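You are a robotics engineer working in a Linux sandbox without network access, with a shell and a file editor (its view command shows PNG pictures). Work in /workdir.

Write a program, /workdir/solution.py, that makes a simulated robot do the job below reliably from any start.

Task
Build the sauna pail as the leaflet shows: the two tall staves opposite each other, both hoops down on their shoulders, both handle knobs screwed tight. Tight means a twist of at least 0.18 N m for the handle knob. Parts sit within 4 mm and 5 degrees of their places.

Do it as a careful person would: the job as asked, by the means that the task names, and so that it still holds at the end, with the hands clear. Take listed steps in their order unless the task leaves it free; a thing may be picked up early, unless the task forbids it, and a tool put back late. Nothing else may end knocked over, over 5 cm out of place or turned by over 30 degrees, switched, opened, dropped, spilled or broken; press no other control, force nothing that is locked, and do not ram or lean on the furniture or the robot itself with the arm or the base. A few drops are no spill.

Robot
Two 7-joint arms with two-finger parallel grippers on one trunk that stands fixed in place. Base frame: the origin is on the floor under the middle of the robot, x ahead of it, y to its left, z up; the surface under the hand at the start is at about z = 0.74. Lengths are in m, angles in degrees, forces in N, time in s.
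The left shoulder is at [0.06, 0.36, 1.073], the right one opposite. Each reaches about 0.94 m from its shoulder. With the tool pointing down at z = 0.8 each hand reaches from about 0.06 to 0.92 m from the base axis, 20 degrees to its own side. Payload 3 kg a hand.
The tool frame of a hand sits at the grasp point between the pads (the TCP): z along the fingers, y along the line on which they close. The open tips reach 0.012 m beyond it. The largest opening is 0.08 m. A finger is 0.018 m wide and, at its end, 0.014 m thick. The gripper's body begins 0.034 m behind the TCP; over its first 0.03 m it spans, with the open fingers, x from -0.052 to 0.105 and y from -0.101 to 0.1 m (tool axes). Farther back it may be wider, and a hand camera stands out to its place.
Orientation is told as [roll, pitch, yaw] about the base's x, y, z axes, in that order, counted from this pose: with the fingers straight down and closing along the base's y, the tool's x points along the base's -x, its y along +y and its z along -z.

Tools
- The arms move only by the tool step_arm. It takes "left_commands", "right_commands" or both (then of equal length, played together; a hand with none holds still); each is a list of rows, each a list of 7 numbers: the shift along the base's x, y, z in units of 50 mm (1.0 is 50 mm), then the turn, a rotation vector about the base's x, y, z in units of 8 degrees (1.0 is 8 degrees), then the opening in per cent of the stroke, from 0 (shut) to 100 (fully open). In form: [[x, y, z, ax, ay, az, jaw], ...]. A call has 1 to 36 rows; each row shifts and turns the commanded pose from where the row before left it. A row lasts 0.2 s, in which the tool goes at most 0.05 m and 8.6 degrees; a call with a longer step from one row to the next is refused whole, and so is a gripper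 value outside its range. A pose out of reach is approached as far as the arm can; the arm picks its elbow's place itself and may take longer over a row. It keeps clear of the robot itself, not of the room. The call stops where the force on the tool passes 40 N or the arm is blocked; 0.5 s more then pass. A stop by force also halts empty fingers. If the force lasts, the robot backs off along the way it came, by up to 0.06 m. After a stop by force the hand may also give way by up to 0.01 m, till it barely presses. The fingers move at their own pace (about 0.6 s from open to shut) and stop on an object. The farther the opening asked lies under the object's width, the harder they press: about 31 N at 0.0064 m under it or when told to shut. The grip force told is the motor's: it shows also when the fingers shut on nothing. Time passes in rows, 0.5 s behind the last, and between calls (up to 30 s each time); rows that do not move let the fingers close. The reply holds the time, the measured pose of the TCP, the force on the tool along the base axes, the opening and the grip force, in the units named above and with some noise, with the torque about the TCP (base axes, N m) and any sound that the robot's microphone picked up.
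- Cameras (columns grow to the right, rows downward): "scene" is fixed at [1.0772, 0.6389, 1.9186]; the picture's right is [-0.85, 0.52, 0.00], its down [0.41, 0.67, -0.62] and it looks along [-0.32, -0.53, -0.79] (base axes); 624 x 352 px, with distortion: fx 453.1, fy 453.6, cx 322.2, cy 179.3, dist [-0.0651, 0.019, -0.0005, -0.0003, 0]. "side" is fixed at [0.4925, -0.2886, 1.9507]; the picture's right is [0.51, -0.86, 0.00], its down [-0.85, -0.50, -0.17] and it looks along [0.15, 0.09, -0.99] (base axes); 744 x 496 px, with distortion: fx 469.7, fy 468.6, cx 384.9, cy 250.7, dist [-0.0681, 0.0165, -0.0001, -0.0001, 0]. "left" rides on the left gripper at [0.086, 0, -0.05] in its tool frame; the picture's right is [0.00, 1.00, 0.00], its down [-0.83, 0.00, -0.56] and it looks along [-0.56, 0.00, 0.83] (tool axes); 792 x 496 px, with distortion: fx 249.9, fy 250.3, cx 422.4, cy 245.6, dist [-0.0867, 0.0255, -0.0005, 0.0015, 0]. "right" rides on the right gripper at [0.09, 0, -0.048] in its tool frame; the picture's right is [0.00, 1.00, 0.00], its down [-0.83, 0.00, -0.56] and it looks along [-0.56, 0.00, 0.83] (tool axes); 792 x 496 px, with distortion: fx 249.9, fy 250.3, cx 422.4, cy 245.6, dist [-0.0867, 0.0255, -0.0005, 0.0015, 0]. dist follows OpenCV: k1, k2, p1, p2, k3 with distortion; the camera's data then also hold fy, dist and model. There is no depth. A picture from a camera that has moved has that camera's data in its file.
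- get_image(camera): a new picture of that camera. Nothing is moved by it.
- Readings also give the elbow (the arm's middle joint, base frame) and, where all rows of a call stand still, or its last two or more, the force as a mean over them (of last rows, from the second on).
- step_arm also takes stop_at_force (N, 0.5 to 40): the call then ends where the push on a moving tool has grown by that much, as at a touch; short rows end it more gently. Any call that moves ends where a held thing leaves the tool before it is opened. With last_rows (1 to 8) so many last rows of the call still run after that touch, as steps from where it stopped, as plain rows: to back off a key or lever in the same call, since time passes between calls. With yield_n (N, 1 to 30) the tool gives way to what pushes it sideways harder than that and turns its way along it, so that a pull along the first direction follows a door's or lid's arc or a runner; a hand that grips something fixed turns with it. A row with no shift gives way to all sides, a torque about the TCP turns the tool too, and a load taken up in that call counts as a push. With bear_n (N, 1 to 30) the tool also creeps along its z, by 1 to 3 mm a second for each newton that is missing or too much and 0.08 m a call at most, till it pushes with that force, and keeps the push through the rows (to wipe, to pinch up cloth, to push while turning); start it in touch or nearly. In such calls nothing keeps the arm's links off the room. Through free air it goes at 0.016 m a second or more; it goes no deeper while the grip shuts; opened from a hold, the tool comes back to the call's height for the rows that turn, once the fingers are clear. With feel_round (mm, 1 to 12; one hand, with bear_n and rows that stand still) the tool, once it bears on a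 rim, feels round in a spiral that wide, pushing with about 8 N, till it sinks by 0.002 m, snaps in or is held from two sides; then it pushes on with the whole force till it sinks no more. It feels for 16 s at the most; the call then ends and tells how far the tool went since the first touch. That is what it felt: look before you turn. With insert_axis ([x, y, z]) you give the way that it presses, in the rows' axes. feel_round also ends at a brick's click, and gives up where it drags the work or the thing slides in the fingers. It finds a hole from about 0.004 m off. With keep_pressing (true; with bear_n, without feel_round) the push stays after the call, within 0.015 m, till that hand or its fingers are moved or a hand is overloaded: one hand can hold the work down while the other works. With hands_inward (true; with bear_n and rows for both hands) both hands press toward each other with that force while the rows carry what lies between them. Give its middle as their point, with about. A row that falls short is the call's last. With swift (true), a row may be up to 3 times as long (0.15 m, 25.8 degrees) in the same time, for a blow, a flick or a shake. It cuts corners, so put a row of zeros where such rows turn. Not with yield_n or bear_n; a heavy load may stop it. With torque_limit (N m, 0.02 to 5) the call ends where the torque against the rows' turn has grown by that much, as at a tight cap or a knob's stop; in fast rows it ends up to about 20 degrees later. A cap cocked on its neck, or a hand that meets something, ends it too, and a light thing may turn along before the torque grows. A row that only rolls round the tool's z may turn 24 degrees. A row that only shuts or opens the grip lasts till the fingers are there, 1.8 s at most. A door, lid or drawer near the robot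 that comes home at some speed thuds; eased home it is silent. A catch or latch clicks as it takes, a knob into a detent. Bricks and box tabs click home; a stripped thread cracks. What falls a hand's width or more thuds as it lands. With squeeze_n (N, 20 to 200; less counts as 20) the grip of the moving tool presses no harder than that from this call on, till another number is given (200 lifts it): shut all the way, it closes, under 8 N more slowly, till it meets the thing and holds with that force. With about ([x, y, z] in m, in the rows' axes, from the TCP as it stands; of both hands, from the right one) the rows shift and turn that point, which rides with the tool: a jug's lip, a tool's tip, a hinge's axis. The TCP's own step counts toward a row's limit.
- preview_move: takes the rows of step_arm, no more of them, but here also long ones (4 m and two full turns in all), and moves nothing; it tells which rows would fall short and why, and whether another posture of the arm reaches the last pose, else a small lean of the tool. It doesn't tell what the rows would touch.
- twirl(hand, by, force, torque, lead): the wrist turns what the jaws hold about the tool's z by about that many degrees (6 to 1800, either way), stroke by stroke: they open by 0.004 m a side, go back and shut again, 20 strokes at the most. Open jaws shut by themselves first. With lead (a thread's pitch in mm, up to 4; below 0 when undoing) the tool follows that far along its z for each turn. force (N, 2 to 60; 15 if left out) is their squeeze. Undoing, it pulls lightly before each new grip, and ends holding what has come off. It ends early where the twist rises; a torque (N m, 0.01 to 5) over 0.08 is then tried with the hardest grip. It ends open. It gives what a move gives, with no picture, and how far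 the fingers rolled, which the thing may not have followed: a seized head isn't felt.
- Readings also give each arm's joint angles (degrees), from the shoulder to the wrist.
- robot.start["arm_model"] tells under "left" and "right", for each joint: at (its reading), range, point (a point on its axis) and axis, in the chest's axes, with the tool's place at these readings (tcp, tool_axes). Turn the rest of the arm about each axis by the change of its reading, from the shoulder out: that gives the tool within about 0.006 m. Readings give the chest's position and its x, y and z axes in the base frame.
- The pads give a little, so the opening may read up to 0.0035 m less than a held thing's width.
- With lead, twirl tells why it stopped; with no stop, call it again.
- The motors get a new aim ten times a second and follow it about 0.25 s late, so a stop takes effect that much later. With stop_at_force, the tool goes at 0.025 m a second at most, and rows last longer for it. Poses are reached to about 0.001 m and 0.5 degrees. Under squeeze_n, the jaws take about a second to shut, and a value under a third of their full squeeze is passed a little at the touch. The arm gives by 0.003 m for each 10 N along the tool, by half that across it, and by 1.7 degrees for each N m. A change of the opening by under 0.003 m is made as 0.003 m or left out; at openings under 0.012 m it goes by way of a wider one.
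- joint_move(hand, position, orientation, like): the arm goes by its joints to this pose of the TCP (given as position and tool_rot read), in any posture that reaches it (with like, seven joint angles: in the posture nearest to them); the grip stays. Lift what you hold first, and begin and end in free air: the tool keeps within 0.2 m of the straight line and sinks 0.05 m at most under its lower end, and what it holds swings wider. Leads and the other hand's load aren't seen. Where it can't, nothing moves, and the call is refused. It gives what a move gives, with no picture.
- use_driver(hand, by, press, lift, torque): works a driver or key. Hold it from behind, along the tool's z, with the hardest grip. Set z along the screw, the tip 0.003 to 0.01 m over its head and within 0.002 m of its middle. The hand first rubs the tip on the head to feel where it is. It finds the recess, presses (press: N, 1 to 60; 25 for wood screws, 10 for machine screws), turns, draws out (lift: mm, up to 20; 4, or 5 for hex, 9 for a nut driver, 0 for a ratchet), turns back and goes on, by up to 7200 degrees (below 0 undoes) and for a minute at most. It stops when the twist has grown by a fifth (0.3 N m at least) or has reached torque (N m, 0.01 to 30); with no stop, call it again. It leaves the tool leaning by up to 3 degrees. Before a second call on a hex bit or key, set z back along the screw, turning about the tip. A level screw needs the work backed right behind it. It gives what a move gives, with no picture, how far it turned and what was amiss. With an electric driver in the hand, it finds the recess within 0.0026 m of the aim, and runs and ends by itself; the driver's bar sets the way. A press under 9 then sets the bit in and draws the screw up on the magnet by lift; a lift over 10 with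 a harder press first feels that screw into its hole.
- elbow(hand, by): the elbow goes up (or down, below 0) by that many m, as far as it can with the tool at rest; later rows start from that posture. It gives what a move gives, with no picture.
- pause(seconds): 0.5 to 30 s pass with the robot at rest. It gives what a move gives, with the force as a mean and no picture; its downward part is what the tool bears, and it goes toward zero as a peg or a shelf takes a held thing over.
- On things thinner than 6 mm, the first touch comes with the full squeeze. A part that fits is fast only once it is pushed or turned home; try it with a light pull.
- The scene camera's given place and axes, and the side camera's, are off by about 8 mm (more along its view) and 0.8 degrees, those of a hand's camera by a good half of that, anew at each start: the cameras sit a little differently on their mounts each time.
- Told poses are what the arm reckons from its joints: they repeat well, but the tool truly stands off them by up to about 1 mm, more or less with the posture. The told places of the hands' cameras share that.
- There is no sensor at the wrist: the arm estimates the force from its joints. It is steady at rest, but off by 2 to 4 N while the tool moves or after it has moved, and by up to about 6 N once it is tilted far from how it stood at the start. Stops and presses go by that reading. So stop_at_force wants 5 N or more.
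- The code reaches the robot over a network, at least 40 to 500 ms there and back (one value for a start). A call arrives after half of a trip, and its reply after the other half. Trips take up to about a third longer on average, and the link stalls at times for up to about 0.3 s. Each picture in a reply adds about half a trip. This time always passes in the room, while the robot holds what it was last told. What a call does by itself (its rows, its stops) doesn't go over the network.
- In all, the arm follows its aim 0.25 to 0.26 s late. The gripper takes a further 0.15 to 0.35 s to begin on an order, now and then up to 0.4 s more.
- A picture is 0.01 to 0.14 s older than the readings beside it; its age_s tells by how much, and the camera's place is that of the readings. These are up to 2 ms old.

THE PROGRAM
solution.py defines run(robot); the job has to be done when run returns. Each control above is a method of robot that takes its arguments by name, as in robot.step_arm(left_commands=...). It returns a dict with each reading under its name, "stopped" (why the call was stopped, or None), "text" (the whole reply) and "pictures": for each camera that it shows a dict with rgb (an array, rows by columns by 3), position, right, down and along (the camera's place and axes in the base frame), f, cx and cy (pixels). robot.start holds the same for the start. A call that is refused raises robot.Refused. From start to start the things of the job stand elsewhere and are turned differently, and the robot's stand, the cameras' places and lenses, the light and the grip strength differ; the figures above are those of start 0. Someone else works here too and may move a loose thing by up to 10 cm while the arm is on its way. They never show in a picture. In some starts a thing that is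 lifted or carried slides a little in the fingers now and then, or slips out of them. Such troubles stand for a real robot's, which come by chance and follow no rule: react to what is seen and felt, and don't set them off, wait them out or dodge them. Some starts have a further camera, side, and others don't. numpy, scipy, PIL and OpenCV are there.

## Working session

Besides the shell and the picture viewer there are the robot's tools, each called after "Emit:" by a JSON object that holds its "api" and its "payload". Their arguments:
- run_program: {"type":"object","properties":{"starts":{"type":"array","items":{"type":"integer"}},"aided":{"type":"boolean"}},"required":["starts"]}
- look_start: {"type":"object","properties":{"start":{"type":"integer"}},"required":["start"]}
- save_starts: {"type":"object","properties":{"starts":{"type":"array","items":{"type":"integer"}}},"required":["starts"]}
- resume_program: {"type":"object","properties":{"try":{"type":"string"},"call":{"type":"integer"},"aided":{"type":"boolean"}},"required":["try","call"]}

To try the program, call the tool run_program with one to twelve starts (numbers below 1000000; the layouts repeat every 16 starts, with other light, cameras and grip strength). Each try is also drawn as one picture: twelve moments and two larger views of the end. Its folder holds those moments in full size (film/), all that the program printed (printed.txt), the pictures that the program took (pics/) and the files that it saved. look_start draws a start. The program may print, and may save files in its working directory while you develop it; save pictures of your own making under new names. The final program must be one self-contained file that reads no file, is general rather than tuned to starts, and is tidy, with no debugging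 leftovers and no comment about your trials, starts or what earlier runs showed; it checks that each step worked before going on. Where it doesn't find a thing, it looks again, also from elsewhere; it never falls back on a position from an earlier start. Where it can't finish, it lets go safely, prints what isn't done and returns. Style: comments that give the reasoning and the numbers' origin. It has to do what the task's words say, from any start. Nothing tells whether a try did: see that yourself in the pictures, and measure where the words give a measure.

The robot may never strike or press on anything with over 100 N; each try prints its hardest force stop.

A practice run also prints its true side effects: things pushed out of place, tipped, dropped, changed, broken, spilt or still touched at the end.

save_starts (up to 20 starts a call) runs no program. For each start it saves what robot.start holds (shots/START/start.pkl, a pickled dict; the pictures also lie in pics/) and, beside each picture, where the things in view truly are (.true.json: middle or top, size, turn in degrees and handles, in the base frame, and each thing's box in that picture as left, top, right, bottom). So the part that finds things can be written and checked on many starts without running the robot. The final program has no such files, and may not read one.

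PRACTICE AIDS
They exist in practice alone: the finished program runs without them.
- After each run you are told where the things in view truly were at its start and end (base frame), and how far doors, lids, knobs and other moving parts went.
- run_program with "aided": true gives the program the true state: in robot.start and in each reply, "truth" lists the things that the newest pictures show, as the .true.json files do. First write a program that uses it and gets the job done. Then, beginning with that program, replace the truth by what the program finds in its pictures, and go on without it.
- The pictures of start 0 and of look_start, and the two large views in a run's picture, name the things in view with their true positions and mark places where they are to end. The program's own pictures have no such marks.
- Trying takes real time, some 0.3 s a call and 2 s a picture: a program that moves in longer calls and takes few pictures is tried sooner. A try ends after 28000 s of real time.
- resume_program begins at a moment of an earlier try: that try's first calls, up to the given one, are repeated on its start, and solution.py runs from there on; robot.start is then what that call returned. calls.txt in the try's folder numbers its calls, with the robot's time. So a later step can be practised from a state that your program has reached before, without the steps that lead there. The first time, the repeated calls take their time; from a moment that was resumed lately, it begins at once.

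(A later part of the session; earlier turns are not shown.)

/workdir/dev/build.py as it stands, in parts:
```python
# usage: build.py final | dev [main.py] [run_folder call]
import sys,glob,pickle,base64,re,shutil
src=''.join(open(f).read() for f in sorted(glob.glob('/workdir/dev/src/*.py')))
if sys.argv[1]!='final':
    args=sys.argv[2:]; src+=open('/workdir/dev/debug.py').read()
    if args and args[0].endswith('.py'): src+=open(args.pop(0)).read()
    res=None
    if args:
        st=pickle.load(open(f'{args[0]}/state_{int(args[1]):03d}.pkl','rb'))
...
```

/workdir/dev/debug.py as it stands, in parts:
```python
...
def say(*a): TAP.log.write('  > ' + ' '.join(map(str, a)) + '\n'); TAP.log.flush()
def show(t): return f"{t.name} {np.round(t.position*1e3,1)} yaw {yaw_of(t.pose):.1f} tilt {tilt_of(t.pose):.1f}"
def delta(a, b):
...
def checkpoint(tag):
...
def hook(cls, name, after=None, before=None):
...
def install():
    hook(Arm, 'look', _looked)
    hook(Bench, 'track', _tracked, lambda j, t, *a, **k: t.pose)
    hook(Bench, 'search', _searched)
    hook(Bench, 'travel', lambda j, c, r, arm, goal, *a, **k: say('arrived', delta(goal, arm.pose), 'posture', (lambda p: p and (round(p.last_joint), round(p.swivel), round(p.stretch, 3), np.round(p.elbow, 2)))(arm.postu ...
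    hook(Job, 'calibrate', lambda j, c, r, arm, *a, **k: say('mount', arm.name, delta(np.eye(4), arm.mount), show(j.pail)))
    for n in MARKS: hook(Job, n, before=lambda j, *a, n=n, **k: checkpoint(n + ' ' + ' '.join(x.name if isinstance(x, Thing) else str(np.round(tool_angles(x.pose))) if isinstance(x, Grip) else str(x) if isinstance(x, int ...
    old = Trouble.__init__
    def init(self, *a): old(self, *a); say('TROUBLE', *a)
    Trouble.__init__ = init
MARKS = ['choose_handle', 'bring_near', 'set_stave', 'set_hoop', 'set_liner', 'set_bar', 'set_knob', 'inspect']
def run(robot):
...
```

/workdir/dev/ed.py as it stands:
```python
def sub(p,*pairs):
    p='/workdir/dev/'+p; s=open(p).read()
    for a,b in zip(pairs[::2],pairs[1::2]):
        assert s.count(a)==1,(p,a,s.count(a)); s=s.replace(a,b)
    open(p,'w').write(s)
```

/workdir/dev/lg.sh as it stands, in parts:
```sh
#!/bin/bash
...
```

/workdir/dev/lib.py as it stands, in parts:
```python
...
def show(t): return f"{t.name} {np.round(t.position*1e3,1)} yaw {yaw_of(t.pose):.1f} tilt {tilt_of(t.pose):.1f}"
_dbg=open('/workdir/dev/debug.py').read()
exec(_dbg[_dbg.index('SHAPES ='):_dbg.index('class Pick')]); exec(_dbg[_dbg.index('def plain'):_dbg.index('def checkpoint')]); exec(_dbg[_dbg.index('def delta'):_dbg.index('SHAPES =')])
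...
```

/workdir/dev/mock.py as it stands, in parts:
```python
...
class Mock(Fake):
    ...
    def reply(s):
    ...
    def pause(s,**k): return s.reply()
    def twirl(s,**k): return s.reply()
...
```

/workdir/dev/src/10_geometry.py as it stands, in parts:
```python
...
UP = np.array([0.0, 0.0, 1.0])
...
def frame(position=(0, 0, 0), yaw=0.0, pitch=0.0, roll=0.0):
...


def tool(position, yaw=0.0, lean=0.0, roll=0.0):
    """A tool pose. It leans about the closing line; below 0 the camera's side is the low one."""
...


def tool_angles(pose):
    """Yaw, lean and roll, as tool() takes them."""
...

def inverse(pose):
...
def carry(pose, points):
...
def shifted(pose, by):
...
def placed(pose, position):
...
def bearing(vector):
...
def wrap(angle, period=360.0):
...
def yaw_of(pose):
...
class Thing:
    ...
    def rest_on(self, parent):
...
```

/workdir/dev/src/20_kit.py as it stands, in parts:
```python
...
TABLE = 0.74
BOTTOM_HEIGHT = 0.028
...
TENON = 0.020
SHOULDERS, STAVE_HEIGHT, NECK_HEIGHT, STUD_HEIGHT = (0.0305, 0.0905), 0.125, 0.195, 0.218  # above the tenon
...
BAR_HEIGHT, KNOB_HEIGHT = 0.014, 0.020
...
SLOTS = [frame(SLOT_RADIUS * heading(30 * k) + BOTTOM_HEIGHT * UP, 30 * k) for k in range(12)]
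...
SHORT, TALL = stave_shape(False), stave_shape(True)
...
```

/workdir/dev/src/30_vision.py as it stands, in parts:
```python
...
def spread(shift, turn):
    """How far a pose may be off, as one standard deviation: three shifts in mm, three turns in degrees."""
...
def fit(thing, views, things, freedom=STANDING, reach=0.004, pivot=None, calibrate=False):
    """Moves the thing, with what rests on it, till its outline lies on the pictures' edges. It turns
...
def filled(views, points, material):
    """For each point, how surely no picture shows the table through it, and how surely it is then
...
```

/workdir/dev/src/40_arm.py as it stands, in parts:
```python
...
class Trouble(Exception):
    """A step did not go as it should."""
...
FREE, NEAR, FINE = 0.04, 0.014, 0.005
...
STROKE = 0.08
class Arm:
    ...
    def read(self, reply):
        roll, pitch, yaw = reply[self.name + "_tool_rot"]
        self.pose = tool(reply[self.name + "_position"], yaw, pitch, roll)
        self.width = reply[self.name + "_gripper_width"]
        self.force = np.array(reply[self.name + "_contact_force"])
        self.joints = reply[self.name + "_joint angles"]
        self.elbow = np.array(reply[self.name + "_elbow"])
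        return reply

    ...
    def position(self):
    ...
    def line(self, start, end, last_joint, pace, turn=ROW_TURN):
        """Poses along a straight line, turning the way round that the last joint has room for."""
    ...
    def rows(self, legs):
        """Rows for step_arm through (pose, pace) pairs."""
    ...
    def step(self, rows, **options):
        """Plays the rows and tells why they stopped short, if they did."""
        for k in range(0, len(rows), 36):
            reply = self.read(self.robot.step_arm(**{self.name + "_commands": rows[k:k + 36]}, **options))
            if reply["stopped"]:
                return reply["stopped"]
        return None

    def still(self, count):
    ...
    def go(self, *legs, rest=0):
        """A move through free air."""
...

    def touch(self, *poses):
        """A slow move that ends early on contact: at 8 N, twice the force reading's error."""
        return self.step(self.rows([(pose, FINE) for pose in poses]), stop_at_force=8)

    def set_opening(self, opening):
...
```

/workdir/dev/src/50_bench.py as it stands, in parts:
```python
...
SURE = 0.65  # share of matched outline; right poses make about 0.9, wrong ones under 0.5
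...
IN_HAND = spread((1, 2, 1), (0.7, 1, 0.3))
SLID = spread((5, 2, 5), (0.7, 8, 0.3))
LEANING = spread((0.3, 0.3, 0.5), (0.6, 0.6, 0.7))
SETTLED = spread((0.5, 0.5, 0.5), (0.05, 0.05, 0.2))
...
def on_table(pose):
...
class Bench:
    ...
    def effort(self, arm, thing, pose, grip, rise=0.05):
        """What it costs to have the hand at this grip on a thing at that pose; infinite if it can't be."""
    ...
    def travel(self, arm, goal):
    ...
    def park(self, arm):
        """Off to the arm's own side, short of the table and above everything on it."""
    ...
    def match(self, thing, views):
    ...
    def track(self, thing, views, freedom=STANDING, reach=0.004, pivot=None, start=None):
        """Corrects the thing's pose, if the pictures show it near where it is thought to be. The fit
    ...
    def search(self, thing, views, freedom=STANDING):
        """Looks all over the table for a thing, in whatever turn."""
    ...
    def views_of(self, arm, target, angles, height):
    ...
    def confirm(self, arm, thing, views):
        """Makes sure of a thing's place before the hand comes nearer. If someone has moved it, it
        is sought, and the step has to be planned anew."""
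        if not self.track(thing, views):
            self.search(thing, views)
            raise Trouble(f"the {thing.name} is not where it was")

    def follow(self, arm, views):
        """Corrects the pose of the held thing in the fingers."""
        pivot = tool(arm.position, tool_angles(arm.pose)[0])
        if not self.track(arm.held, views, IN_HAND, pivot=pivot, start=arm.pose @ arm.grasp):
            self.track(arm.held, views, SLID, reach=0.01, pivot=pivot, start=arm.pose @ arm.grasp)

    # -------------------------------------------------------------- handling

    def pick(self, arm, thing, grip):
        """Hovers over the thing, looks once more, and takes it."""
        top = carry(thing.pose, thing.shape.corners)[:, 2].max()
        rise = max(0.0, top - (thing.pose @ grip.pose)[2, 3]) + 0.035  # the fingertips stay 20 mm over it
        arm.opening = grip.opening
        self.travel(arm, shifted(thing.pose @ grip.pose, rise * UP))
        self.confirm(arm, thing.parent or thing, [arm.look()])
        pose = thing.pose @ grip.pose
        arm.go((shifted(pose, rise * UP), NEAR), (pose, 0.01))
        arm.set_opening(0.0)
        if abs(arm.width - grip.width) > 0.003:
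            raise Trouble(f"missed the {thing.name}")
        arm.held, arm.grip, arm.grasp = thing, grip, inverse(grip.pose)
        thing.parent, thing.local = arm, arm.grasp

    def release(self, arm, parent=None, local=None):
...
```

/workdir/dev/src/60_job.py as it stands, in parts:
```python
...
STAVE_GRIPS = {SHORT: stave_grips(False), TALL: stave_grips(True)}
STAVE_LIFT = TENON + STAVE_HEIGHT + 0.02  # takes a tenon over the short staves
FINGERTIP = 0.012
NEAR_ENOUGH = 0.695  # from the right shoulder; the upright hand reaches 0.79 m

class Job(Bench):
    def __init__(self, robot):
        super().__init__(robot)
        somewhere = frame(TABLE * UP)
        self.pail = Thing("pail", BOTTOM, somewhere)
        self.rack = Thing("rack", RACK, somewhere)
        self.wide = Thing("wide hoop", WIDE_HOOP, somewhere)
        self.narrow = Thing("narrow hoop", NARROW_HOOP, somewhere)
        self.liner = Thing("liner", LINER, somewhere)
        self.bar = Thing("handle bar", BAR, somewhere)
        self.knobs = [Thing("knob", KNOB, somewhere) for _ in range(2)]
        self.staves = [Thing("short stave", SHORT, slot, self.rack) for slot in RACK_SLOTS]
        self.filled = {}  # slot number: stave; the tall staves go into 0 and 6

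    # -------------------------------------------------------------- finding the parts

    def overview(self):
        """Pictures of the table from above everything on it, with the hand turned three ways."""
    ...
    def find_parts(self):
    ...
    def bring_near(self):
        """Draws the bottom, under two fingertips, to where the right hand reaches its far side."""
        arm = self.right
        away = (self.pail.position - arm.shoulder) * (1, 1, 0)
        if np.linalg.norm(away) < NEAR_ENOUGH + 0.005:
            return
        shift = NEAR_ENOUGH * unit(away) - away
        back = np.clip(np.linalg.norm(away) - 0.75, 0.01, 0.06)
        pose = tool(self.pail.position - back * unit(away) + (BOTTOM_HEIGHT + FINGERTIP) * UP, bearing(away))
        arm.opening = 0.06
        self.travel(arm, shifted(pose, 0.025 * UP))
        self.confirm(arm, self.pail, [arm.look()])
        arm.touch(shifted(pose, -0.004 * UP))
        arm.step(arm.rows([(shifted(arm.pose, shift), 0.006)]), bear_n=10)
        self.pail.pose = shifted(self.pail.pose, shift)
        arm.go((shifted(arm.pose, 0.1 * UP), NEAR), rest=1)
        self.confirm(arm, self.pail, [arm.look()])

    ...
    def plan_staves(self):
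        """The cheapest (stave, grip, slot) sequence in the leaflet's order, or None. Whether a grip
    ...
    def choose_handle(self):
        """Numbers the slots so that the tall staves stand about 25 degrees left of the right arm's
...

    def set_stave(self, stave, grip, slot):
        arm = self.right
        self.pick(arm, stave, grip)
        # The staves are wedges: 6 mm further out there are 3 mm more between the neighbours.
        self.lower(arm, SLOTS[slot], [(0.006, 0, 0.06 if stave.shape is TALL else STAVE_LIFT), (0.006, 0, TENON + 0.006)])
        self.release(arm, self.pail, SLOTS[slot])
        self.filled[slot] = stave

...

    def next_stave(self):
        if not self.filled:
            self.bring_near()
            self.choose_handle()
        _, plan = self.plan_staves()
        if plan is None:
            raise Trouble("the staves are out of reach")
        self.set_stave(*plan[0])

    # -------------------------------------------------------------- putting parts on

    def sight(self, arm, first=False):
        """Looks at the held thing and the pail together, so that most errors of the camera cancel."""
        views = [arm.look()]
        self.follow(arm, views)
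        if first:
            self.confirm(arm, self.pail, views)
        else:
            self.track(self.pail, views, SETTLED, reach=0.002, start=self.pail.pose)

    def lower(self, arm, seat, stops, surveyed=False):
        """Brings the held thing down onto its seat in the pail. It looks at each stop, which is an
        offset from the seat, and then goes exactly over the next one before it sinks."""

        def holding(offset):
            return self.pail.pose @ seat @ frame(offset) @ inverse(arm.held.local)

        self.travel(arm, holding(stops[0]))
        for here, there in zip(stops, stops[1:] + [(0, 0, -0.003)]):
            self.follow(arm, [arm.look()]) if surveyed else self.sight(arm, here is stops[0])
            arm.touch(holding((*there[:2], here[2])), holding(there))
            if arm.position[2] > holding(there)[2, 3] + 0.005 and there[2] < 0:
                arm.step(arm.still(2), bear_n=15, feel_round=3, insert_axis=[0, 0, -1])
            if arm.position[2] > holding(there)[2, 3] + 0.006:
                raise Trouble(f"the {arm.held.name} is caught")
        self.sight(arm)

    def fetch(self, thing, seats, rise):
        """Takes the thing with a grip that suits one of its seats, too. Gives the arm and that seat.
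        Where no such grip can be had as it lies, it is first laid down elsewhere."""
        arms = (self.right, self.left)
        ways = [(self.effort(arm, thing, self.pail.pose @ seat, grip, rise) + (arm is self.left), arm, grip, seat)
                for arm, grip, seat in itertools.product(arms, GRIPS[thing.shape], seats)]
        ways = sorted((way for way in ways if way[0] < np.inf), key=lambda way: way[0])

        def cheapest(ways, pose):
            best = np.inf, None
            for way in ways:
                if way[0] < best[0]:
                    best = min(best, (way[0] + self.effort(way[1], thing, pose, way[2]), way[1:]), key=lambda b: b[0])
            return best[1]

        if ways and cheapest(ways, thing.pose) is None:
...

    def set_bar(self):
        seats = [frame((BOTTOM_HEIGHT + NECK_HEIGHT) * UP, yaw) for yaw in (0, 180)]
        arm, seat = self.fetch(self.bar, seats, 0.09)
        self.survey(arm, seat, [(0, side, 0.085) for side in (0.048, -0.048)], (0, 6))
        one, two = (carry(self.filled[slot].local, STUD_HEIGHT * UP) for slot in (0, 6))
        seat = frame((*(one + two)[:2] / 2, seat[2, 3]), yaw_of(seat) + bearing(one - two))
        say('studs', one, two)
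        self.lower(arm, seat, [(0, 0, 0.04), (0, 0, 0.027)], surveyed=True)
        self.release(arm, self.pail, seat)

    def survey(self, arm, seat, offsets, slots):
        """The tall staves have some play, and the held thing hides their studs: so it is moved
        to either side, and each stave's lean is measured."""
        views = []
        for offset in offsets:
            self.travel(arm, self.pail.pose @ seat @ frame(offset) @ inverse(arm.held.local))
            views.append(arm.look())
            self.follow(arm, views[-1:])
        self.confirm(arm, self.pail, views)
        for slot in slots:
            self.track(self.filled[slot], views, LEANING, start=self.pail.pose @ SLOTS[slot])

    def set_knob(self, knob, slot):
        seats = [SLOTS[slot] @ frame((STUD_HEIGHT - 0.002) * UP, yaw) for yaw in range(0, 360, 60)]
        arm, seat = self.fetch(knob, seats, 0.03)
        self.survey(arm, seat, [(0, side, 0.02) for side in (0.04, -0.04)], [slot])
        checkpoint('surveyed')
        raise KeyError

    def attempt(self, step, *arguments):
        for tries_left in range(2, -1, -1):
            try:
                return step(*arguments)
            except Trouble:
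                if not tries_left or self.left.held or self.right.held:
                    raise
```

```bash
cd /workdir; cp -r dev/src dev/src_v1; cat > /tmp/e.py <<'EOF'
exec(open('dev/ed.py').read())
sub('src/40_arm.py',
'''        self.force = np.array(reply[self.name + "_contact_force"])
''','''        self.twist = reply[self.name + "_moment"][2]
''',
'''    def touch(self, *poses):
        """A slow move that ends early on contact: at 8 N, twice the force reading's error."""
        return self.step(self.rows([(pose, FINE) for pose in poses]), stop_at_force=8)
''','''    def touch(self, *poses, force=8):
        """A slow move that ends early on contact: as a rule at twice the force reading's error."""
        self.step(self.rows([(pose, FINE) for pose in poses]), stop_at_force=force)
        if self.dropped:
            raise Trouble(f"the {self.held.name} has slipped out")

    @property
    def dropped(self):
        return self.held is not None and self.width < 0.4 * self.grip.width
''')
sub('src/50_bench.py',
'''        if not self.track(thing, views):
            self.search(thing, views)
            raise Trouble(f"the {thing.name} is not where it was")
''','''        if not self.track(thing, views):
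            if not self.search(thing, views):
                self.seek(arm, thing)
            raise Trouble(f"the {thing.name} is not where it was")

    def seek(self, arm, thing):
        """Looks for a thing from high over its last place, and then over the whole table."""
        low, high = self.area
        views = []
        for (x, y), yaw in [(thing.position[:2], 0), (thing.position[:2], 90)] + [
                ((low[0] + 0.1, low[1] + share * (high[1] - low[1])), 0) for share in (0.5, 0.15, 0.85)]:
            views += self.views_of(arm, np.array([x, y, TABLE]), [(yaw, 0)], 0.3)
            if views and self.search(thing, views):
                return True
        return False
''',
'''        pivot = tool(arm.position, tool_angles(arm.pose)[0])
        if not self.track(arm.held, views, IN_HAND, pivot=pivot, start=arm.pose @ arm.grasp):
            self.track(arm.held, views, SLID, reach=0.01, pivot=pivot, start=arm.pose @ arm.grasp)
''','''        thing, pivot = arm.held, tool(arm.position, tool_angles(arm.pose)[0])

        def trial(slide, swing, freedom, reach):
            thing.pose = pivot @ frame(slide, pitch=swing) @ inverse(pivot) @ arm.pose @ arm.grasp
            fit(thing, views, self.things, freedom, reach, pivot)
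            return (*match([thing], views, self.things), thing.local)

        before = thing.local
        share, count, local = trial((0, 0, 0), 0, IN_HAND, 0.004)
        if share < 0.85 and count >= 10:
            # It may have slid along the pads, or swung about the closing line.
            slid = max((trial((0, 0, z), swing, SLID, 0.008) for z in (0, 0.008) for swing in (0, -7, 7, -15, 15)),
                       key=lambda result: result[0] * min(result[1], count))
            if slid[0] * min(slid[1] / count, 1) > max(SURE, share + 0.15):
                share, count, arm.grasp = slid
                local = arm.grasp
        thing.local = local if share >= SURE else before
        return share >= SURE
''')
s=open('dev/src/60_job.py').read()
a=s.index('    def set_stave(self'); b=s.index('    def fetch(self')
s=s[:a]+'''    def next_stave(self):
        arm = self.right
        if arm.held is None:
            if not self.filled:
                self.bring_near()
                self.choose_handle()
            _, plan = self.plan_staves()
            if plan is None:
                raise Trouble("the staves are out of reach")
            stave, grip, self.slot = plan[0]
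            self.pick(arm, stave, grip)
        stave, seat = arm.held, SLOTS[self.slot]
        # The staves are wedges: 6 mm further out there are 3 mm more between the neighbours.
        self.lower(arm, seat, [(0.006, 0, 0.06 if stave.shape is TALL else STAVE_LIFT), (0.006, 0, TENON + 0.006)])
        self.release(arm, self.pail, seat)
        self.filled[self.slot] = stave

    # -------------------------------------------------------------- putting parts on

    def sight(self, arm, first=False):
        """Looks at the held thing and the pail together, so that most errors of the camera cancel."""
        views = [arm.look()]
        self.follow(arm, views)
        if first:
            self.confirm(arm, self.pail, views)
        else:
            self.track(self.pail, views, SETTLED, reach=0.002, start=self.pail.pose)

    def holding(self, arm, seat, offset=(0, 0, 0)):
        """The tool pose that puts the held thing at that offset from its seat in the pail."""
        return self.pail.pose @ seat @ frame(offset) @ inverse(arm.held.local)

    def excess(self, thing, seat):
        """How far the thing's highest-standing corner is over where it belongs."""
        corners = thing.shape.corners
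        return (carry(thing.pose, corners) - carry(self.pail.pose @ seat, corners))[:, 2].max()

    def lower(self, arm, seat, stops, surveyed=False):
        """Brings the held thing down onto its seat in the pail. It looks at each stop, which is an
        offset from the seat, and then goes exactly over the next one before it sinks. A thing
        that catches may just tilt in the fingers, unfelt, so the picture has to show it down."""
        thing = arm.held

        def look(first=False):
            self.follow(arm, [arm.look()]) if surveyed else self.sight(arm, first)

        self.travel(arm, self.holding(arm, seat, stops[0]))
        look(first=True)
        for here, there in zip(stops, stops[1:] + [(0, 0, -0.003)]):
            for x, y, yaw in NUDGES:
                aim = seat @ frame((x, y, 0), yaw)
                arm.touch(self.holding(arm, aim, (*there[:2], here[2])), self.holding(arm, aim, there))
                if thing.shape in STAVE_GRIPS and 0.002 < self.excess(thing, seat) < TENON - 0.0025:
                    arm.touch(self.holding(arm, aim, there), force=20)  # the tenon has entered, but binds
                look()
                say('excess', thing.name, round(1e3 * self.excess(thing, seat), 1), 'of', round(1e3 * there[2]), delta(self.pail.pose @ seat, thing.pose))
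                if self.excess(thing, seat) < max(there[2], -0.002) + 0.005:
                    break
                back = max(0.0, here[2] - self.excess(thing, seat) + 0.002)
                arm.go((shifted(arm.pose, (here[2] - there[2] if back == 0 else back) * UP), FINE), rest=1)
                look()
            else:
                raise Trouble(f"the {thing.name} is caught")

'''+s[b:]
a=s.index('    def set_bar(self')
s=s[:a]+'''    def set_bar(self):
        seats = [frame((BOTTOM_HEIGHT + NECK_HEIGHT) * UP, yaw) for yaw in (0, 180)]
        arm, seat = self.fetch(self.bar, seats, 0.09)
        self.survey(arm, seat, [(0, side, 0.085) for side in (0.048, -0.048)], (0, 6))
        one, two = (carry(self.filled[slot].local, STUD_HEIGHT * UP) for slot in (0, 6))
        seat = frame((*(one + two)[:2] / 2, seat[2, 3]), yaw_of(seat) + bearing(one - two))
        self.lower(arm, seat, [(0, 0, 0.04), (0, 0, 0.027), (0, 0, 0.014)], surveyed=True)
        self.release(arm, self.pail, seat)

    def survey(self, arm, seat, offsets, slots):
        """The tall staves have some play, and the held thing hides their studs: so it is moved
        to either side, and each stave's lean is measured."""
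        views = []
        for offset in offsets:
            self.travel(arm, self.holding(arm, seat, offset))
            views.append(arm.look())
            self.follow(arm, views[-1:])
        self.confirm(arm, self.pail, views)
        for slot in slots:
            self.track(self.filled[slot], views, LEANING, start=self.pail.pose @ SLOTS[slot])

    # -------------------------------------------------------------- knobs

    def start_knob(self, knob, slot):
        """Sets the knob on the stud, which enters its thread by about 2 mm."""
        seats = [SLOTS[slot] @ frame(STUD_HEIGHT * UP, yaw) for yaw in range(0, 360, 60)]
        arm, seat = self.fetch(knob, seats, 0.03)
        self.survey(arm, seat, [(0, side, 0.02) for side in (0.04, -0.04)], [slot])
        seat = placed(seat, carry(self.filled[slot].local, STUD_HEIGHT * UP))
        self.travel(arm, self.holding(arm, seat, (0, 0, 0.008)))
        self.follow(arm, [arm.look()])
        heights = []
        for y in (0.006, 0):
            side = carry(inverse(knob.local)[:3, :3].T.tolist() and frame(), (0, 0, 0))
            aside = y * arm.pose[:3, 1]
            arm.touch(*(shifted(self.holding(arm, seat, (0, 0, z)), aside) for z in (0.004, -0.006)))
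            arm.step(arm.still(4), bear_n=6)
            heights.append(arm.position[2])
            say('knob touch', delta(self.pail.pose @ seat, knob.pose))
            if y:
                arm.go((shifted(arm.pose, 0.005 * UP), FINE), rest=1)
                self.follow(arm, [arm.look()])
        say('knob depth', round(1e3 * (heights[0] - heights[1]), 1))
        self.release(arm, self.pail)
        self.screwing = arm

    def set_knob(self, knob, slot):
        if knob.parent is not self.pail:
            self.start_knob(knob, slot)
        arm = self.screwing
        seat = self.filled[slot].local @ frame((NECK_HEIGHT + BAR_HEIGHT) * UP)
        # Six turns of an M6 thread, in calls of a minute at most.
        for _ in range(6):
            if arm.read(self.robot.twirl(hand=arm.name, by=1800, force=15, torque=0.12, lead=1.0))["stopped"]:
                break
        best = 0
        for _ in range(6):
            best = max(best, self.tighten(arm, knob, seat))
            if best >= TIGHT:
                break
        say('knob twist', best)
        self.tight.append(knob)

    def tighten(self, arm, knob, seat):
        """One short stroke with the pads flat on two lobes each. Gives the twist that it reached."""
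        arm.opening = 0.05
        arm.go((shifted(arm.pose, 0.015 * UP), FINE), rest=1)
        views, found = [arm.look()], []
        self.confirm(arm, self.pail, views)
        for yaw in (0, 20, 40):
            knob.local = seat @ frame(yaw=yaw)
            fit(knob, views, self.things, SCREWED, 0.003)
            found.append((self.match(knob, views), knob.local))
        share, knob.local = max(found, key=lambda result: result[0])
        say('knob seen', round(share, 2), delta(seat, knob.local))
        if share < SURE or self.excess(knob, seat) > 0.003:
            raise Trouble("the knob is not down on the bar")
        yaw = tool_angles(arm.pose)[0] + arm.sense * (arm.joints[6] - 0)
        yaw += wrap(yaw_of(knob.pose) - yaw, 60)
        # The wrist's own friction is in the reading: so it comes turning the way that it will go on.
        pose, early = (tool(knob.position + 0.0165 * UP, yaw + lead) for lead in (0, 3))
        arm.go((shifted(early, 0.015 * UP), FINE), (early, FINE), (pose, FINE))
        arm.set_opening(0.0)
        readings, best = [], 0
        for turn in [0] * 2 + [2.4] * 8:
            # The pail alone would turn on the table at about 0.2 N m; 10 N from above hold it.
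            arm.step([[0, 0, 0, 0, 0, -turn / 8, 0]] + arm.still(4), bear_n=10)
            readings.append(arm.twist)
            best = max(best, np.mean(readings[-3:]) - np.mean(readings[:2]))
            if best >= TIGHT or arm.position[2] < pose[2, 3] - 0.003:
                break
        say('stroke', readings, round(best, 2))
        arm.set_opening(0.05)
        return best

    # -------------------------------------------------------------- the order of work

    def recover(self):
        for arm in (self.left, self.right):
            if arm.held is not None:
                arm.step(arm.still(2))
            if arm.dropped:
                thing = arm.held
                self.release(arm)
                thing.pose = on_table(thing.pose)
                checkpoint('dropped')
                if thing.shape in STAVE_GRIPS:
                    self.views_of(arm, thing.position, [(0, 0), (90, 0)], 0.3)
                    raise KeyError('stave dropped')
                if not self.seek(arm, thing):
                    raise KeyError('lost')
            elif arm.held is None and arm.opening == 0:
                arm.set_opening(min(STROKE, arm.width + 0.03))

    def attempt(self, step, *arguments):
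        for tries_left in range(2, -1, -1):
            try:
                return step(*arguments)
            except Trouble:
                self.recover()
                if not tries_left:
                    raise

    def build(self):
        if not self.things:
            self.find_parts()
        while len(self.filled) < 12:
            self.attempt(self.next_stave)
        for hoop in (self.wide, self.narrow):
            if hoop.parent is not self.pail:
                self.attempt(self.set_hoop, hoop)
        if self.liner.parent is not self.pail:
            self.attempt(self.set_liner)
        if self.bar.parent is not self.pail:
            self.attempt(self.set_bar)
        for knob, slot in zip(self.knobs, (6, 0)):
            if knob not in self.tight:
                self.attempt(self.set_knob, knob, slot)
        checkpoint('inspect')
        self.views_of(self.right, self.pail.position + 0.15 * UP, [(0, -30), (100, -30), (-100, -30)], 0.15)
        self.park(self.right)
'''
s=s.replace('''            side = carry(inverse(knob.local)[:3, :3].T.tolist() and frame(), (0, 0, 0))
''','')
s=s.replace('''        self.filled = {}  # slot number: stave; the tall staves go into 0 and 6
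''','''        self.filled = {}  # slot number: stave; the tall staves go into 0 and 6
        self.slot = None  # where the stave in the hand is to go
        self.screwing = None
        self.tight = []
''')
s=s.replace('''NEAR_ENOUGH = 0.695''','''TIGHT = 0.25  # N m: the 0.18 asked for, and twice the error of the reading
SCREWED = spread((1.5, 1.5, 2), (0.1, 0.1, 10))
NUDGES = [(0, 0, 0), (0, 0, 0), (0.0012, 0, 0.7), (-0.0012, 0, -0.7), (0, 0.0012, -0.7), (0, -0.0012, 0.7)]
NEAR_ENOUGH = 0.695''')
s=s.replace('''        arms = (self.right, self.left)
        ways = [(self.effort''','''        arms = (self.right, self.left)
        if thing.parent in arms:
            arm = thing.parent
            return arm, min(seats, key=lambda seat: self.effort(arm, thing, self.pail.pose @ seat, arm.grip, rise))
        ways = [(self.effort''')
s=s.replace('''        away = (self.pail.position - arm.shoulder) * (1, 1, 0)
        if np.linalg.norm(away) < NEAR_ENOUGH + 0.005:
            return
''','''        away = (self.pail.position - arm.shoulder) * (1, 1, 0)
        if np.linalg.norm(away) < NEAR_ENOUGH + 0.005:
            return
''').replace('''        self.confirm(arm, self.pail, [arm.look()])

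    # -------------------------------------------------------------- staves''','''        self.confirm(arm, self.pail, [arm.look()])
        if np.linalg.norm((self.pail.position - arm.shoulder)[:2]) > NEAR_ENOUGH + 0.015:
            raise Trouble("the pail's bottom did not follow")

    # -------------------------------------------------------------- staves''')
open('dev/src/60_job.py','w').write(s)
sub('debug.py',"'set_stave', ","'next_stave', ",
"    hook(Bench, 'search', _searched)\n","""    hook(Bench, 'search', _searched)
    hook(Bench, 'follow', lambda j, c, ok, arm, views: say('follow', arm.held.name, 'ok' if ok else 'FAILED', '%.2f n=%.0f' % match([arm.held], views, j.things), 'SLID' * (c is not arm.grasp), 'in hand', delta(arm.grip.pose @ np.eye(4), inverse(arm.held.local))), lambda j, arm, v: arm.grasp)
    hook(Bench, 'pick', before=lambda j, arm, t, g: say('PICK', arm.name, show(t), np.round(tool_angles(g.pose)), np.round(g.pose[:3, 3], 3), 'slot', j.slot))
""")
EOF
python /tmp/e.py; grep -n "sense" dev/src/*.py; grep "joints allow" runs/022_start4/log.txt | head -3; grep '^#' runs/022_start4/log.txt | grep right | sed -n '1p;5p;40p' | cut -c1-250
```

```text
dev/src/30_vision.py:77:        sense = np.sign((slope * outward).sum(axis=1))[:, None]
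dev/src/30_vision.py:78:        across, slope = across * sense, slope * sense
dev/src/40_arm.py:38:        self.sense = np.sign(axes[6] @ tool_axes[2])
dev/src/40_arm.py:40:        turns = np.outer(-self.sense * (self.last_joint - model["at"][6]), UP)
dev/src/40_arm.py:98:            change[0] += 360 * round((self.sense * (last_joint - posture.last_joint) - change[0]) / 360)
dev/src/60_job.py:386:        yaw = tool_angles(arm.pose)[0] + arm.sense * (arm.joints[6] - 0)
    right joints allow a turn about the tool's z of: [130.0, -230.0]
    right joints allow a turn about the tool's z of: [130.0, -230.0]
    right joints allow a turn about the tool's z of: [140.0, -200.0]
#278 t=885.6 step_arm right rows=2 {} p=[0.666, -0.2402, 0.9921] r=[-0.4, 0.4, 22.8] F=[-0.7, 0.6, -0.2] M=[-0.08, -0.16, 0.0] w=0.05 g=0.1 q=[6, 17, 6, 108, -3, 55, -10] stop=None
#282 t=891.9 step_arm right rows=2 {} p=[0.665, -0.2398, 0.9934] r=[0.0, 0.0, 26.2] F=[-1.2, 1.1, -1.1] M=[-0.18, -0.3, 0.08] w=0.0295 g=21.0 q=[5, 16, 7, 109, -2, 55, -14] stop=None
#317 t=950.8 step_arm right rows=5 {'bear_n': 10} p=[0.6665, -0.2381, 0.9916] r=[0.1, 0.0, 51.7] F=[-1.4, 2.1, 10.3] M=[-0.35, -0.41, 0.11] w=0.0295 g=19.8 q=[3, 17, 9, 108, -3, 55, -38] stop=None
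```

```bash
cd /workdir; cat > /tmp/e.py <<'EOF'
exec(open('dev/ed.py').read())
sub('src/40_arm.py',
'''            if reply["stopped"]:
                return reply["stopped"]
''','''            if self.held is not None and (self.dropped or "left the tool" in str(reply["stopped"])):
                raise Trouble(f"the {self.held.name} has slipped out")
            if reply["stopped"]:
                return reply["stopped"]
''',
'''        if self.dropped:
            raise Trouble(f"the {self.held.name} has slipped out")

    @property
    def dropped(self):
        return self.held is not None and self.width < 0.4 * self.grip.width
''','''
    @property
    def dropped(self):
        return self.held is not None and self.width < 0.4 * self.grip.width
''')
sub('src/50_bench.py','if abs(arm.width - grip.width) > 0.003:','if not max(0.4 * grip.width, grip.width - 0.003) < arm.width < grip.width + 0.003:')
sub('src/60_job.py',
'''                back = max(0.0, here[2] - self.excess(thing, seat) + 0.002)
                arm.go((shifted(arm.pose, (here[2] - there[2] if back == 0 else back) * UP), FINE), rest=1)
''','''                back = max(0.002, self.holding(arm, seat, here)[2, 3] - arm.position[2])
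                arm.go((shifted(arm.pose, back * UP), FINE), rest=1)
''',
'(arm.joints[6] - 0)','(arm.joints[6] - arm.last_joint.mean())',
'''        self.release(arm, self.pail)
        self.screwing = arm
''','''        knob.rest_on(self.pail)
        arm.held, self.screwing = None, arm
''',
'''                arm.step(arm.still(2))
            if arm.dropped:''','''                arm.read(self.robot.pause(seconds=1))
            if arm.dropped:''')
EOF
python /tmp/e.py; python dev/build.py dev runs/016_start4 251
```

```text
(no output)
```

Emit:
{"api": "resume_program", "payload": {"try": "016_start4", "call": 251}}

```text
start 4: the program ran to its end; ended at 644 s after 0 calls; force stops 1, the hardest at 40 N; side effects: none; picture: runs/023_start4/film.png
truly, at the start (base frame, m): pail bottom middle [0.782, -0.209, 0.754], turned -74.0 degrees; tall handle stave middle [0.664, 0.233, 0.866], turned 89.0 degrees; short stave middle [0.595, -0.032, 0.819], turned 89.0 degrees; short stave middle [0.596, 0.021, 0.819], turned 89.0 degrees; short stave middle [0.596, 0.074, 0.819], turned 89.0 degrees; short stave middle [0.597, 0.127, 0.819], turned 89.0 degrees; short stave middle [0.598, 0.18, 0.819], turned 89.0 degrees; tall handle stave middle [0.664, 0.18, 0.866], turned 89.0 degrees; short stave middle [0.598, 0.233, 0.819], turned 89.0 degrees; short stave middle [0.661, -0.032, 0.819], turned 89.0 degrees; short stave middle [0.662, 0.021, 0.819], turned 89.0 degrees; short stave middle [0.662, 0.074, 0.819], turned 89.0 degrees; short stave middle [0.663, 0.127, 0.819], turned 89.0 degrees; wide hoop middle [0.808, 0.086, 0.752], turned -95.0 degrees; narrow hoop middle [0.825, -0.454, 0.747], turned -91.0 degrees; pail liner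 middle [0.619, -0.553, 0.809], turned -85.0 degrees
truly, at the end (base frame, m): pail bottom middle [0.742, -0.218, 0.754], turned -74.0 degrees; tall handle stave middle [0.822, -0.194, 0.867], turned -73.0 degrees; short stave middle [0.661, -0.198, 0.82], turned 77.0 degrees; short stave middle [0.8, -0.157, 0.82], turned -44.0 degrees; short stave middle [0.681, -0.159, 0.82], turned 46.0 degrees; short stave middle [0.719, -0.137, 0.82], turned 16.0 degrees; short stave middle [0.762, -0.136, 0.82], turned -14.0 degrees; tall handle stave middle [0.661, -0.241, 0.867], turned 107.0 degrees; short stave middle [0.684, -0.279, 0.82], turned 136.0 degrees; short stave middle [0.824, -0.237, 0.82], turned -103.0 degrees; short stave middle [0.803, -0.276, 0.82], turned -133.0 degrees; short stave middle [0.766, -0.299, 0.82], turned -164.0 degrees; short stave middle [0.722, -0.299, 0.82], turned 166.0 degrees; wide hoop middle [0.742, -0.218, 0.81], turned -74.0 degrees; narrow hoop middle [0.742, -0.217, 0.865], turned -73.0 degrees; pail liner middle [0.741, -0.217, 0.837], turned -37.0 degrees
EXC AttributeError("'Job' object has no attribute 'set_staves'") build:1433
calls 251 clock 0 cpu 1
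```

```bash
cd /workdir; dev/lg.sh 023 | grep -v -e arrived -e "bear_n': 10" | cut -c1-210 | head -120
```

```text
 > EXC AttributeError("'Job' object has no attribute 'set_staves'") build:1433
 > STATE 251 end
```

```bash
cd /workdir; printf '\n\ndef run(robot):\n    Job(robot).build()\n' > dev/src/90_run.py; grep -h "stop=.*[Ff]orce on the tool \(pass\|exce\|rose\)" runs/01[1-6]_start4/log.txt | cut -c1-400; grep -h "stop=stopped" runs/01[1-6]_start4/log.txt | grep -v changed | cut -c1-400; python dev/build.py dev runs/016_start4 251
```

```text
(no output)
```

Emit:
{"api": "resume_program", "payload": {"try": "016_start4", "call": 251}}

```text
start 4: the program ran to its end; ended at 971 s after 84 calls; force stops 0; side effects: pail knob0 is still touched; picture: runs/024_start4/film.png
truly, at the start (base frame, m): pail bottom middle [0.782, -0.209, 0.754], turned -74.0 degrees; tall handle stave middle [0.664, 0.233, 0.866], turned 89.0 degrees; short stave middle [0.595, -0.032, 0.819], turned 89.0 degrees; short stave middle [0.596, 0.021, 0.819], turned 89.0 degrees; short stave middle [0.596, 0.074, 0.819], turned 89.0 degrees; short stave middle [0.597, 0.127, 0.819], turned 89.0 degrees; short stave middle [0.598, 0.18, 0.819], turned 89.0 degrees; tall handle stave middle [0.664, 0.18, 0.866], turned 89.0 degrees; short stave middle [0.598, 0.233, 0.819], turned 89.0 degrees; short stave middle [0.661, -0.032, 0.819], turned 89.0 degrees; short stave middle [0.662, 0.021, 0.819], turned 89.0 degrees; short stave middle [0.662, 0.074, 0.819], turned 89.0 degrees; short stave middle [0.663, 0.127, 0.819], turned 89.0 degrees; wide hoop middle [0.808, 0.086, 0.752], turned -95.0 degrees; narrow hoop middle [0.825, -0.454, 0.747], turned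 -91.0 degrees; pail liner middle [0.619, -0.553, 0.809], turned -85.0 degrees
truly, at the end (base frame, m): pail bottom middle [0.743, -0.217, 0.754], turned -74.0 degrees; tall handle stave middle [0.824, -0.194, 0.867], turned -74.0 degrees; short stave middle [0.661, -0.196, 0.82], turned 76.0 degrees; short stave middle [0.801, -0.157, 0.82], turned -44.0 degrees; short stave middle [0.682, -0.158, 0.82], turned 46.0 degrees; short stave middle [0.72, -0.137, 0.82], turned 16.0 degrees; short stave middle [0.764, -0.136, 0.82], turned -14.0 degrees; tall handle stave middle [0.662, -0.24, 0.867], turned 103.0 degrees; short stave middle [0.684, -0.278, 0.82], turned 136.0 degrees; short stave middle [0.824, -0.238, 0.82], turned -104.0 degrees; short stave middle [0.803, -0.276, 0.82], turned -134.0 degrees; short stave middle [0.766, -0.298, 0.82], turned -164.0 degrees; short stave middle [0.722, -0.298, 0.82], turned 166.0 degrees; wide hoop middle [0.743, -0.217, 0.81], turned -75.0 degrees; narrow hoop middle [0.743, -0.217, 0.865], turned -73.0 degrees; pail liner middle [0.742, -0.217, 0.837], turned -38.0 degrees
EXC Trouble('no clear way for the right arm') route:832 < travel:835 < survey:1303 < start_knob:1316 < set_knob:1336 < attempt:1405 < build:1425
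calls 335 clock 971.2 cpu 12
```

```bash
cd /workdir; dev/lg.sh 024 | grep -v -e arrived -e "bear_n': 10" | cut -c1-210 | head -120
```

```text
 > STATE 251 set_knob knob 6
 > PICK right knob [635.5 -372.6 738.1] yaw 16.6 tilt 0.0 [0. 0. 0.] [0. 0. 0.015] slot None
#252 t=656.8 right rows=36 p=[0.6361, -0.3728, 0.9531] r=[0.2, 0.1, 16.5] F=[-0.3, 0.9, 0.5] w=0.0503 g=0.1
#253 t=660.1 right rows=14 p=[0.636, -0.3735, 0.7949] r=[0.2, 0.1, 16.5] F=[0.3, -0.5, 0.9] w=0.0503 g=0.1
 > track knob ok 1.00 n=60 moved [0.4 0.2 2.4] [0. -0. -0.5] -> knob [635.9 -372.3 740.5] yaw 16.2 tilt 0.0
#255 t=662.7 right rows=9 p=[0.6357, -0.3721, 0.756] r=[-0.2, -0.2, 16.0] F=[-0.6, 0.2, -0.7] w=0.0503 g=0.0
#256 t=664.3 right rows=2 p=[0.6356, -0.372, 0.7559] r=[-0.2, -0.2, 16.0] F=[-0.7, 0.2, -0.7] w=0.0295 g=21.1
#257 t=671.0 right rows=24 p=[0.6945, -0.2105, 1.0222] r=[0.4, 0.0, -42.6] F=[-1.1, 0.8, -1.2] w=0.0295 g=21.0
 > follow knob ok 0.91 n=32 in hand [-0.4 -0.6 0.3] [0.2 -0.1 -0.]
#259 t=673.0 right rows=6 p=[0.6399, -0.2703, 1.0229] r=[-0.5, 0.2, -43.1] F=[-0.2, 0.8, -0.4] w=0.0295 g=20.8
 > follow knob ok 0.96 n=44 in hand [-0.4 -0.6 0.3] [0.1 0.1 0.]
 > track pail ok 0.90 n=660 moved [-0.3 0.1 -1.1] [-0.2 -0. -0.4] -> pail [742.6 -216.6 740.5] yaw 16.5 tilt 0.2
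 > track tall stave ok 0.93 n=57 moved [0.2 -0.1 0.6] [-0.1 -0.2 0.5] -> tall stave [666.1 -238.9 769.] yaw -162.9 tilt 0.1
#261 t=675.7 right rows=5 p=[0.6654, -0.2394, 1.0096] r=[0.0, -0.1, -43.6] F=[-0.4, 0.4, -0.8] w=0.0295 g=20.9
 > follow knob ok 0.84 n=37 in hand [-0.5 -0.6 0.3] [0.1 -0.3 0.]
#263 t=678.4 right rows=9 touch p=[0.6702, -0.2346, 1.0018] r=[-0.4, -0.2, -43.6] F=[-0.5, 0.3, 0.3] w=0.0295 g=21.3 stop=row 9: TOUCH
#264 t=679.8 right rows=4 {'bear_n': 6} p=[0.6704, -0.2347, 1.0018] r=[-0.3, -0.3, -43.6] F=[-0.9, 0.9, 6.5] w=0.0295 g=20.9
 > knob touch [0.1 6.4 0.1] [-0.1 0.1 -0.]
#265 t=681.0 right rows=3 p=[0.6698, -0.2357, 1.0028] r=[-0.4, -0.2, -43.7] F=[-0.8, 0.5, -1.2] w=0.0295 g=20.8
 > follow knob ok 0.79 n=37 in hand [-0.3 -0.7 0.3] [-0. -0.3 0.]
#267 t=683.8 right rows=9 touch p=[0.6663, -0.2393, 0.9989] r=[0.1, -0.6, -43.6] F=[-0.6, -0.9, 3.1] w=0.0295 g=20.7
#268 t=685.1 right rows=4 {'bear_n': 6} p=[0.6662, -0.2392, 0.9988] r=[0.2, -0.7, -43.6] F=[0.0, -1.2, 6.6] w=0.0295 g=20.6
 > knob touch [0.4 0.3 -3.] [0.3 -0.3 -0.]
 > knob depth 3.0
#269 t=754.2 twirl right rows=0 {'by': 1800, 'force': 15, 'torque': 0.12, 'lead': 1.0} p=[0.6661, -0.2392, 0.9967] r=[0.4, -0.1, -93.6] F=[-1.2, -0.4, 0.2] w=0.0456 g=0.1
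 fingers rolled: 950.0 | strokes: 6
#270 t=821.9 twirl right rows=0 {'by': 1800, 'force': 15, 'torque': 0.12, 'lead': 1.0} p=[0.666, -0.2394, 0.9947] r=[-0.5, -0.5, -93.7] F=[0.0, 1.0, -0.9] w=0.0456 g=0.1
 fingers rolled: 900.0 | strokes: 6
#271 t=858.8 twirl right rows=0 {'by': 1800, 'force': 15, 'torque': 0.12, 'lead': 1.0} p=[0.6662, -0.2395, 0.9946] r=[0.0, 0.5, 2.9] F=[-2.0, 0.6, 0.0] w=0.0458 g=0.0 stop=the twist at the wrist rose to the tor
 fingers rolled: 301.0 | strokes: 4 | stopped: the twist at the wrist rose to the torque asked for
#272 t=860.8 right rows=7 p=[0.6657, -0.2395, 1.01] r=[0.0, 0.4, 2.9] F=[0.1, 0.1, 0.1] w=0.0498 g=0.0
 > track pail ok 0.84 n=354 moved [-0. -0.3 0.2] [0. -0. 0.2] -> pail [742.7 -216.9 740.7] yaw 16.7 tilt 0.2
 > knob seen 0.89 [0.9 -0.3 0.5] [-0. 0. 57.]
#274 t=865.8 right rows=19 p=[0.6656, -0.2392, 0.9947] r=[0.0, 0.2, 74.7] F=[-0.9, 0.3, -0.1] w=0.0498 g=0.0
#275 t=867.7 right rows=2 p=[0.6656, -0.2392, 0.9947] r=[0.0, 0.2, 74.7] F=[-0.7, -0.2, 0.3] w=0.0295 g=20.7
 > stroke [0.12, 0.09, 0.04, 0.07, 0.04, 0.1, 0.11, 0.25, 0.18, 0.15] 0.09
#286 t=885.3 right rows=2 p=[0.6655, -0.2399, 0.9923] r=[-0.1, -0.1, 55.9] F=[-1.0, 1.1, 0.2] w=0.0498 g=0.0
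#287 t=887.0 right rows=6 p=[0.665, -0.2392, 1.0024] r=[-0.1, -0.1, 55.4] F=[0.3, 0.6, -1.2] w=0.0498 g=0.0
 > track pail ok 0.95 n=327 moved [0.4 0.2 -0.4] [0.1 -0. -0.1] -> pail [742.9 -216.6 740.3] yaw 16.6 tilt 0.0
 > knob seen 0.91 [0.7 -0.1 0.4] [0. 0. 51.8]
#289 t=890.7 right rows=12 p=[0.666, -0.2395, 0.9948] r=[-0.1, 0.4, 69.0] F=[-0.9, 0.6, -0.7] w=0.0498 g=0.1
#290 t=892.5 right rows=2 p=[0.666, -0.2396, 0.9948] r=[-0.1, 0.4, 69.0] F=[-0.9, 0.6, -0.8] w=0.0295 g=20.7
 > stroke [0.1, 0.11, 0.19, 0.18, 0.13, 0.1, 0.2, 0.22, 0.26, 0.4] 0.19
#301 t=910.1 right rows=2 p=[0.6657, -0.2392, 0.9923] r=[-0.1, 0.0, 50.2] F=[-0.6, 0.1, 0.5] w=0.0498 g=0.1
#302 t=911.9 right rows=6 p=[0.6657, -0.239, 1.0027] r=[-0.1, 0.0, 49.7] F=[0.7, 1.7, -0.3] w=0.0498 g=0.1
 > track pail ok 0.94 n=328 moved [0.3 -0.3 0.2] [-0. 0. -0.1] -> pail [743.3 -216.8 740.5] yaw 16.4 tilt 0.1
 > knob seen 0.93 [0.7 -0.1 0.3] [0. 0. -12.3]
#304 t=915.8 right rows=13 p=[0.6654, -0.2391, 0.9941] r=[0.0, 0.4, 65.0] F=[-1.2, 0.4, 0.9] w=0.0498 g=0.1
#305 t=917.1 right rows=2 p=[0.6654, -0.2392, 0.994] r=[0.1, 0.4, 65.0] F=[-0.9, 0.1, 1.1] w=0.0295 g=20.9
 > stroke [0.18, 0.18, 0.28, 0.21, 0.14, 0.15, 0.17, 0.18, 0.23, 0.24] 0.04
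#316 t=934.7 right rows=2 p=[0.6652, -0.2397, 0.9926] r=[-0.1, 0.1, 46.3] F=[-1.6, 1.0, -1.3] w=0.0498 g=0.1
#317 t=936.8 right rows=7 p=[0.6654, -0.2396, 1.0013] r=[0.0, 0.2, 45.8] F=[-0.5, 0.4, 0.5] w=0.0498 g=0.0
 > track pail ok 0.93 n=330 moved [0.3 0.6 -0.] [0. 0. -0.2] -> pail [743.4 -216.2 740.5] yaw 16.2 tilt 0.0
 > knob seen 0.93 [1.5 0.4 0.7] [0. -0. 35.5]
#319 t=940.4 right rows=12 p=[0.6646, -0.2392, 0.9953] r=[-0.1, 0.2, 52.1] F=[-0.9, 0.4, -0.4] w=0.0498 g=0.0
#320 t=941.8 right rows=2 p=[0.6647, -0.2393, 0.9953] r=[0.0, 0.1, 52.1] F=[-0.9, -0.3, 0.2] w=0.0291 g=21.0
 > stroke [-0.07, -0.07, -0.03, 0.05, 0.18, 0.19, 0.23] 0.27
#328 t=954.7 right rows=2 p=[0.6655, -0.2388, 0.9928] r=[-0.2, 0.2, 40.7] F=[-0.6, -0.8, 0.0] w=0.0501 g=0.0
 > knob twist 0.27
 > STATE 328 set_knob knob 0
 > PICK right knob [569.6 -358.2 738.] yaw 15.3 tilt 0.0 [60. 0. 0.] [0. 0. 0.015] slot None
#329 t=961.7 right rows=30 p=[0.5686, -0.3586, 0.787] r=[0.2, 0.0, 74.8] F=[-0.3, 0.3, -0.4] w=0.0501 g=0.0
 > track knob ok 1.00 n=59 moved [0.4 -0.1 2.6] [-0. 0. -0.2] -> knob [570.1 -358.2 740.6] yaw 15.1 tilt 0.0
#331 t=964.2 right rows=9 p=[0.5697, -0.3581, 0.7554] r=[0.2, 0.0, 74.8] F=[-0.3, -0.4, 0.3] w=0.0501 g=0.2
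#332 t=966.1 right rows=2 p=[0.5697, -0.358, 0.7555] r=[0.1, 0.0, 75.3] F=[-0.7, -0.6, 0.4] w=0.0295 g=21.6
 > TROUBLE no clear way for the right arm
#333 t=968.0 pause right rows=0 {'seconds': 1} p=[0.5697, -0.358, 0.7555] r=[0.1, 0.0, 75.3] F=[-0.7, -0.7, 0.4] w=0.0295 g=21.2
 > STATE 333 set_knob knob 0
 > TROUBLE no clear way for the right arm
#334 t=969.6 pause right rows=0 {'seconds': 1} p=[0.5697, -0.358, 0.7555] r=[0.1, 0.0, 75.3] F=[-0.7, -0.8, 0.3] w=0.0295 g=21.2
 > STATE 334 set_knob knob 0
 > TROUBLE no clear way for the right arm
#335 t=971.2 pause right rows=0 {'seconds': 1} p=[0.5697, -0.358, 0.7555] r=[0.1, 0.0, 75.3] F=[-0.7, -0.7, 0.4] w=0.0295 g=21.1
 > EXC Trouble('no clear way for the right arm') route:832 < travel:835 < survey:1303 < start_knob:1316 < set_knob:1336 < attempt:1405 < build:1425
 > STATE 335 end
```

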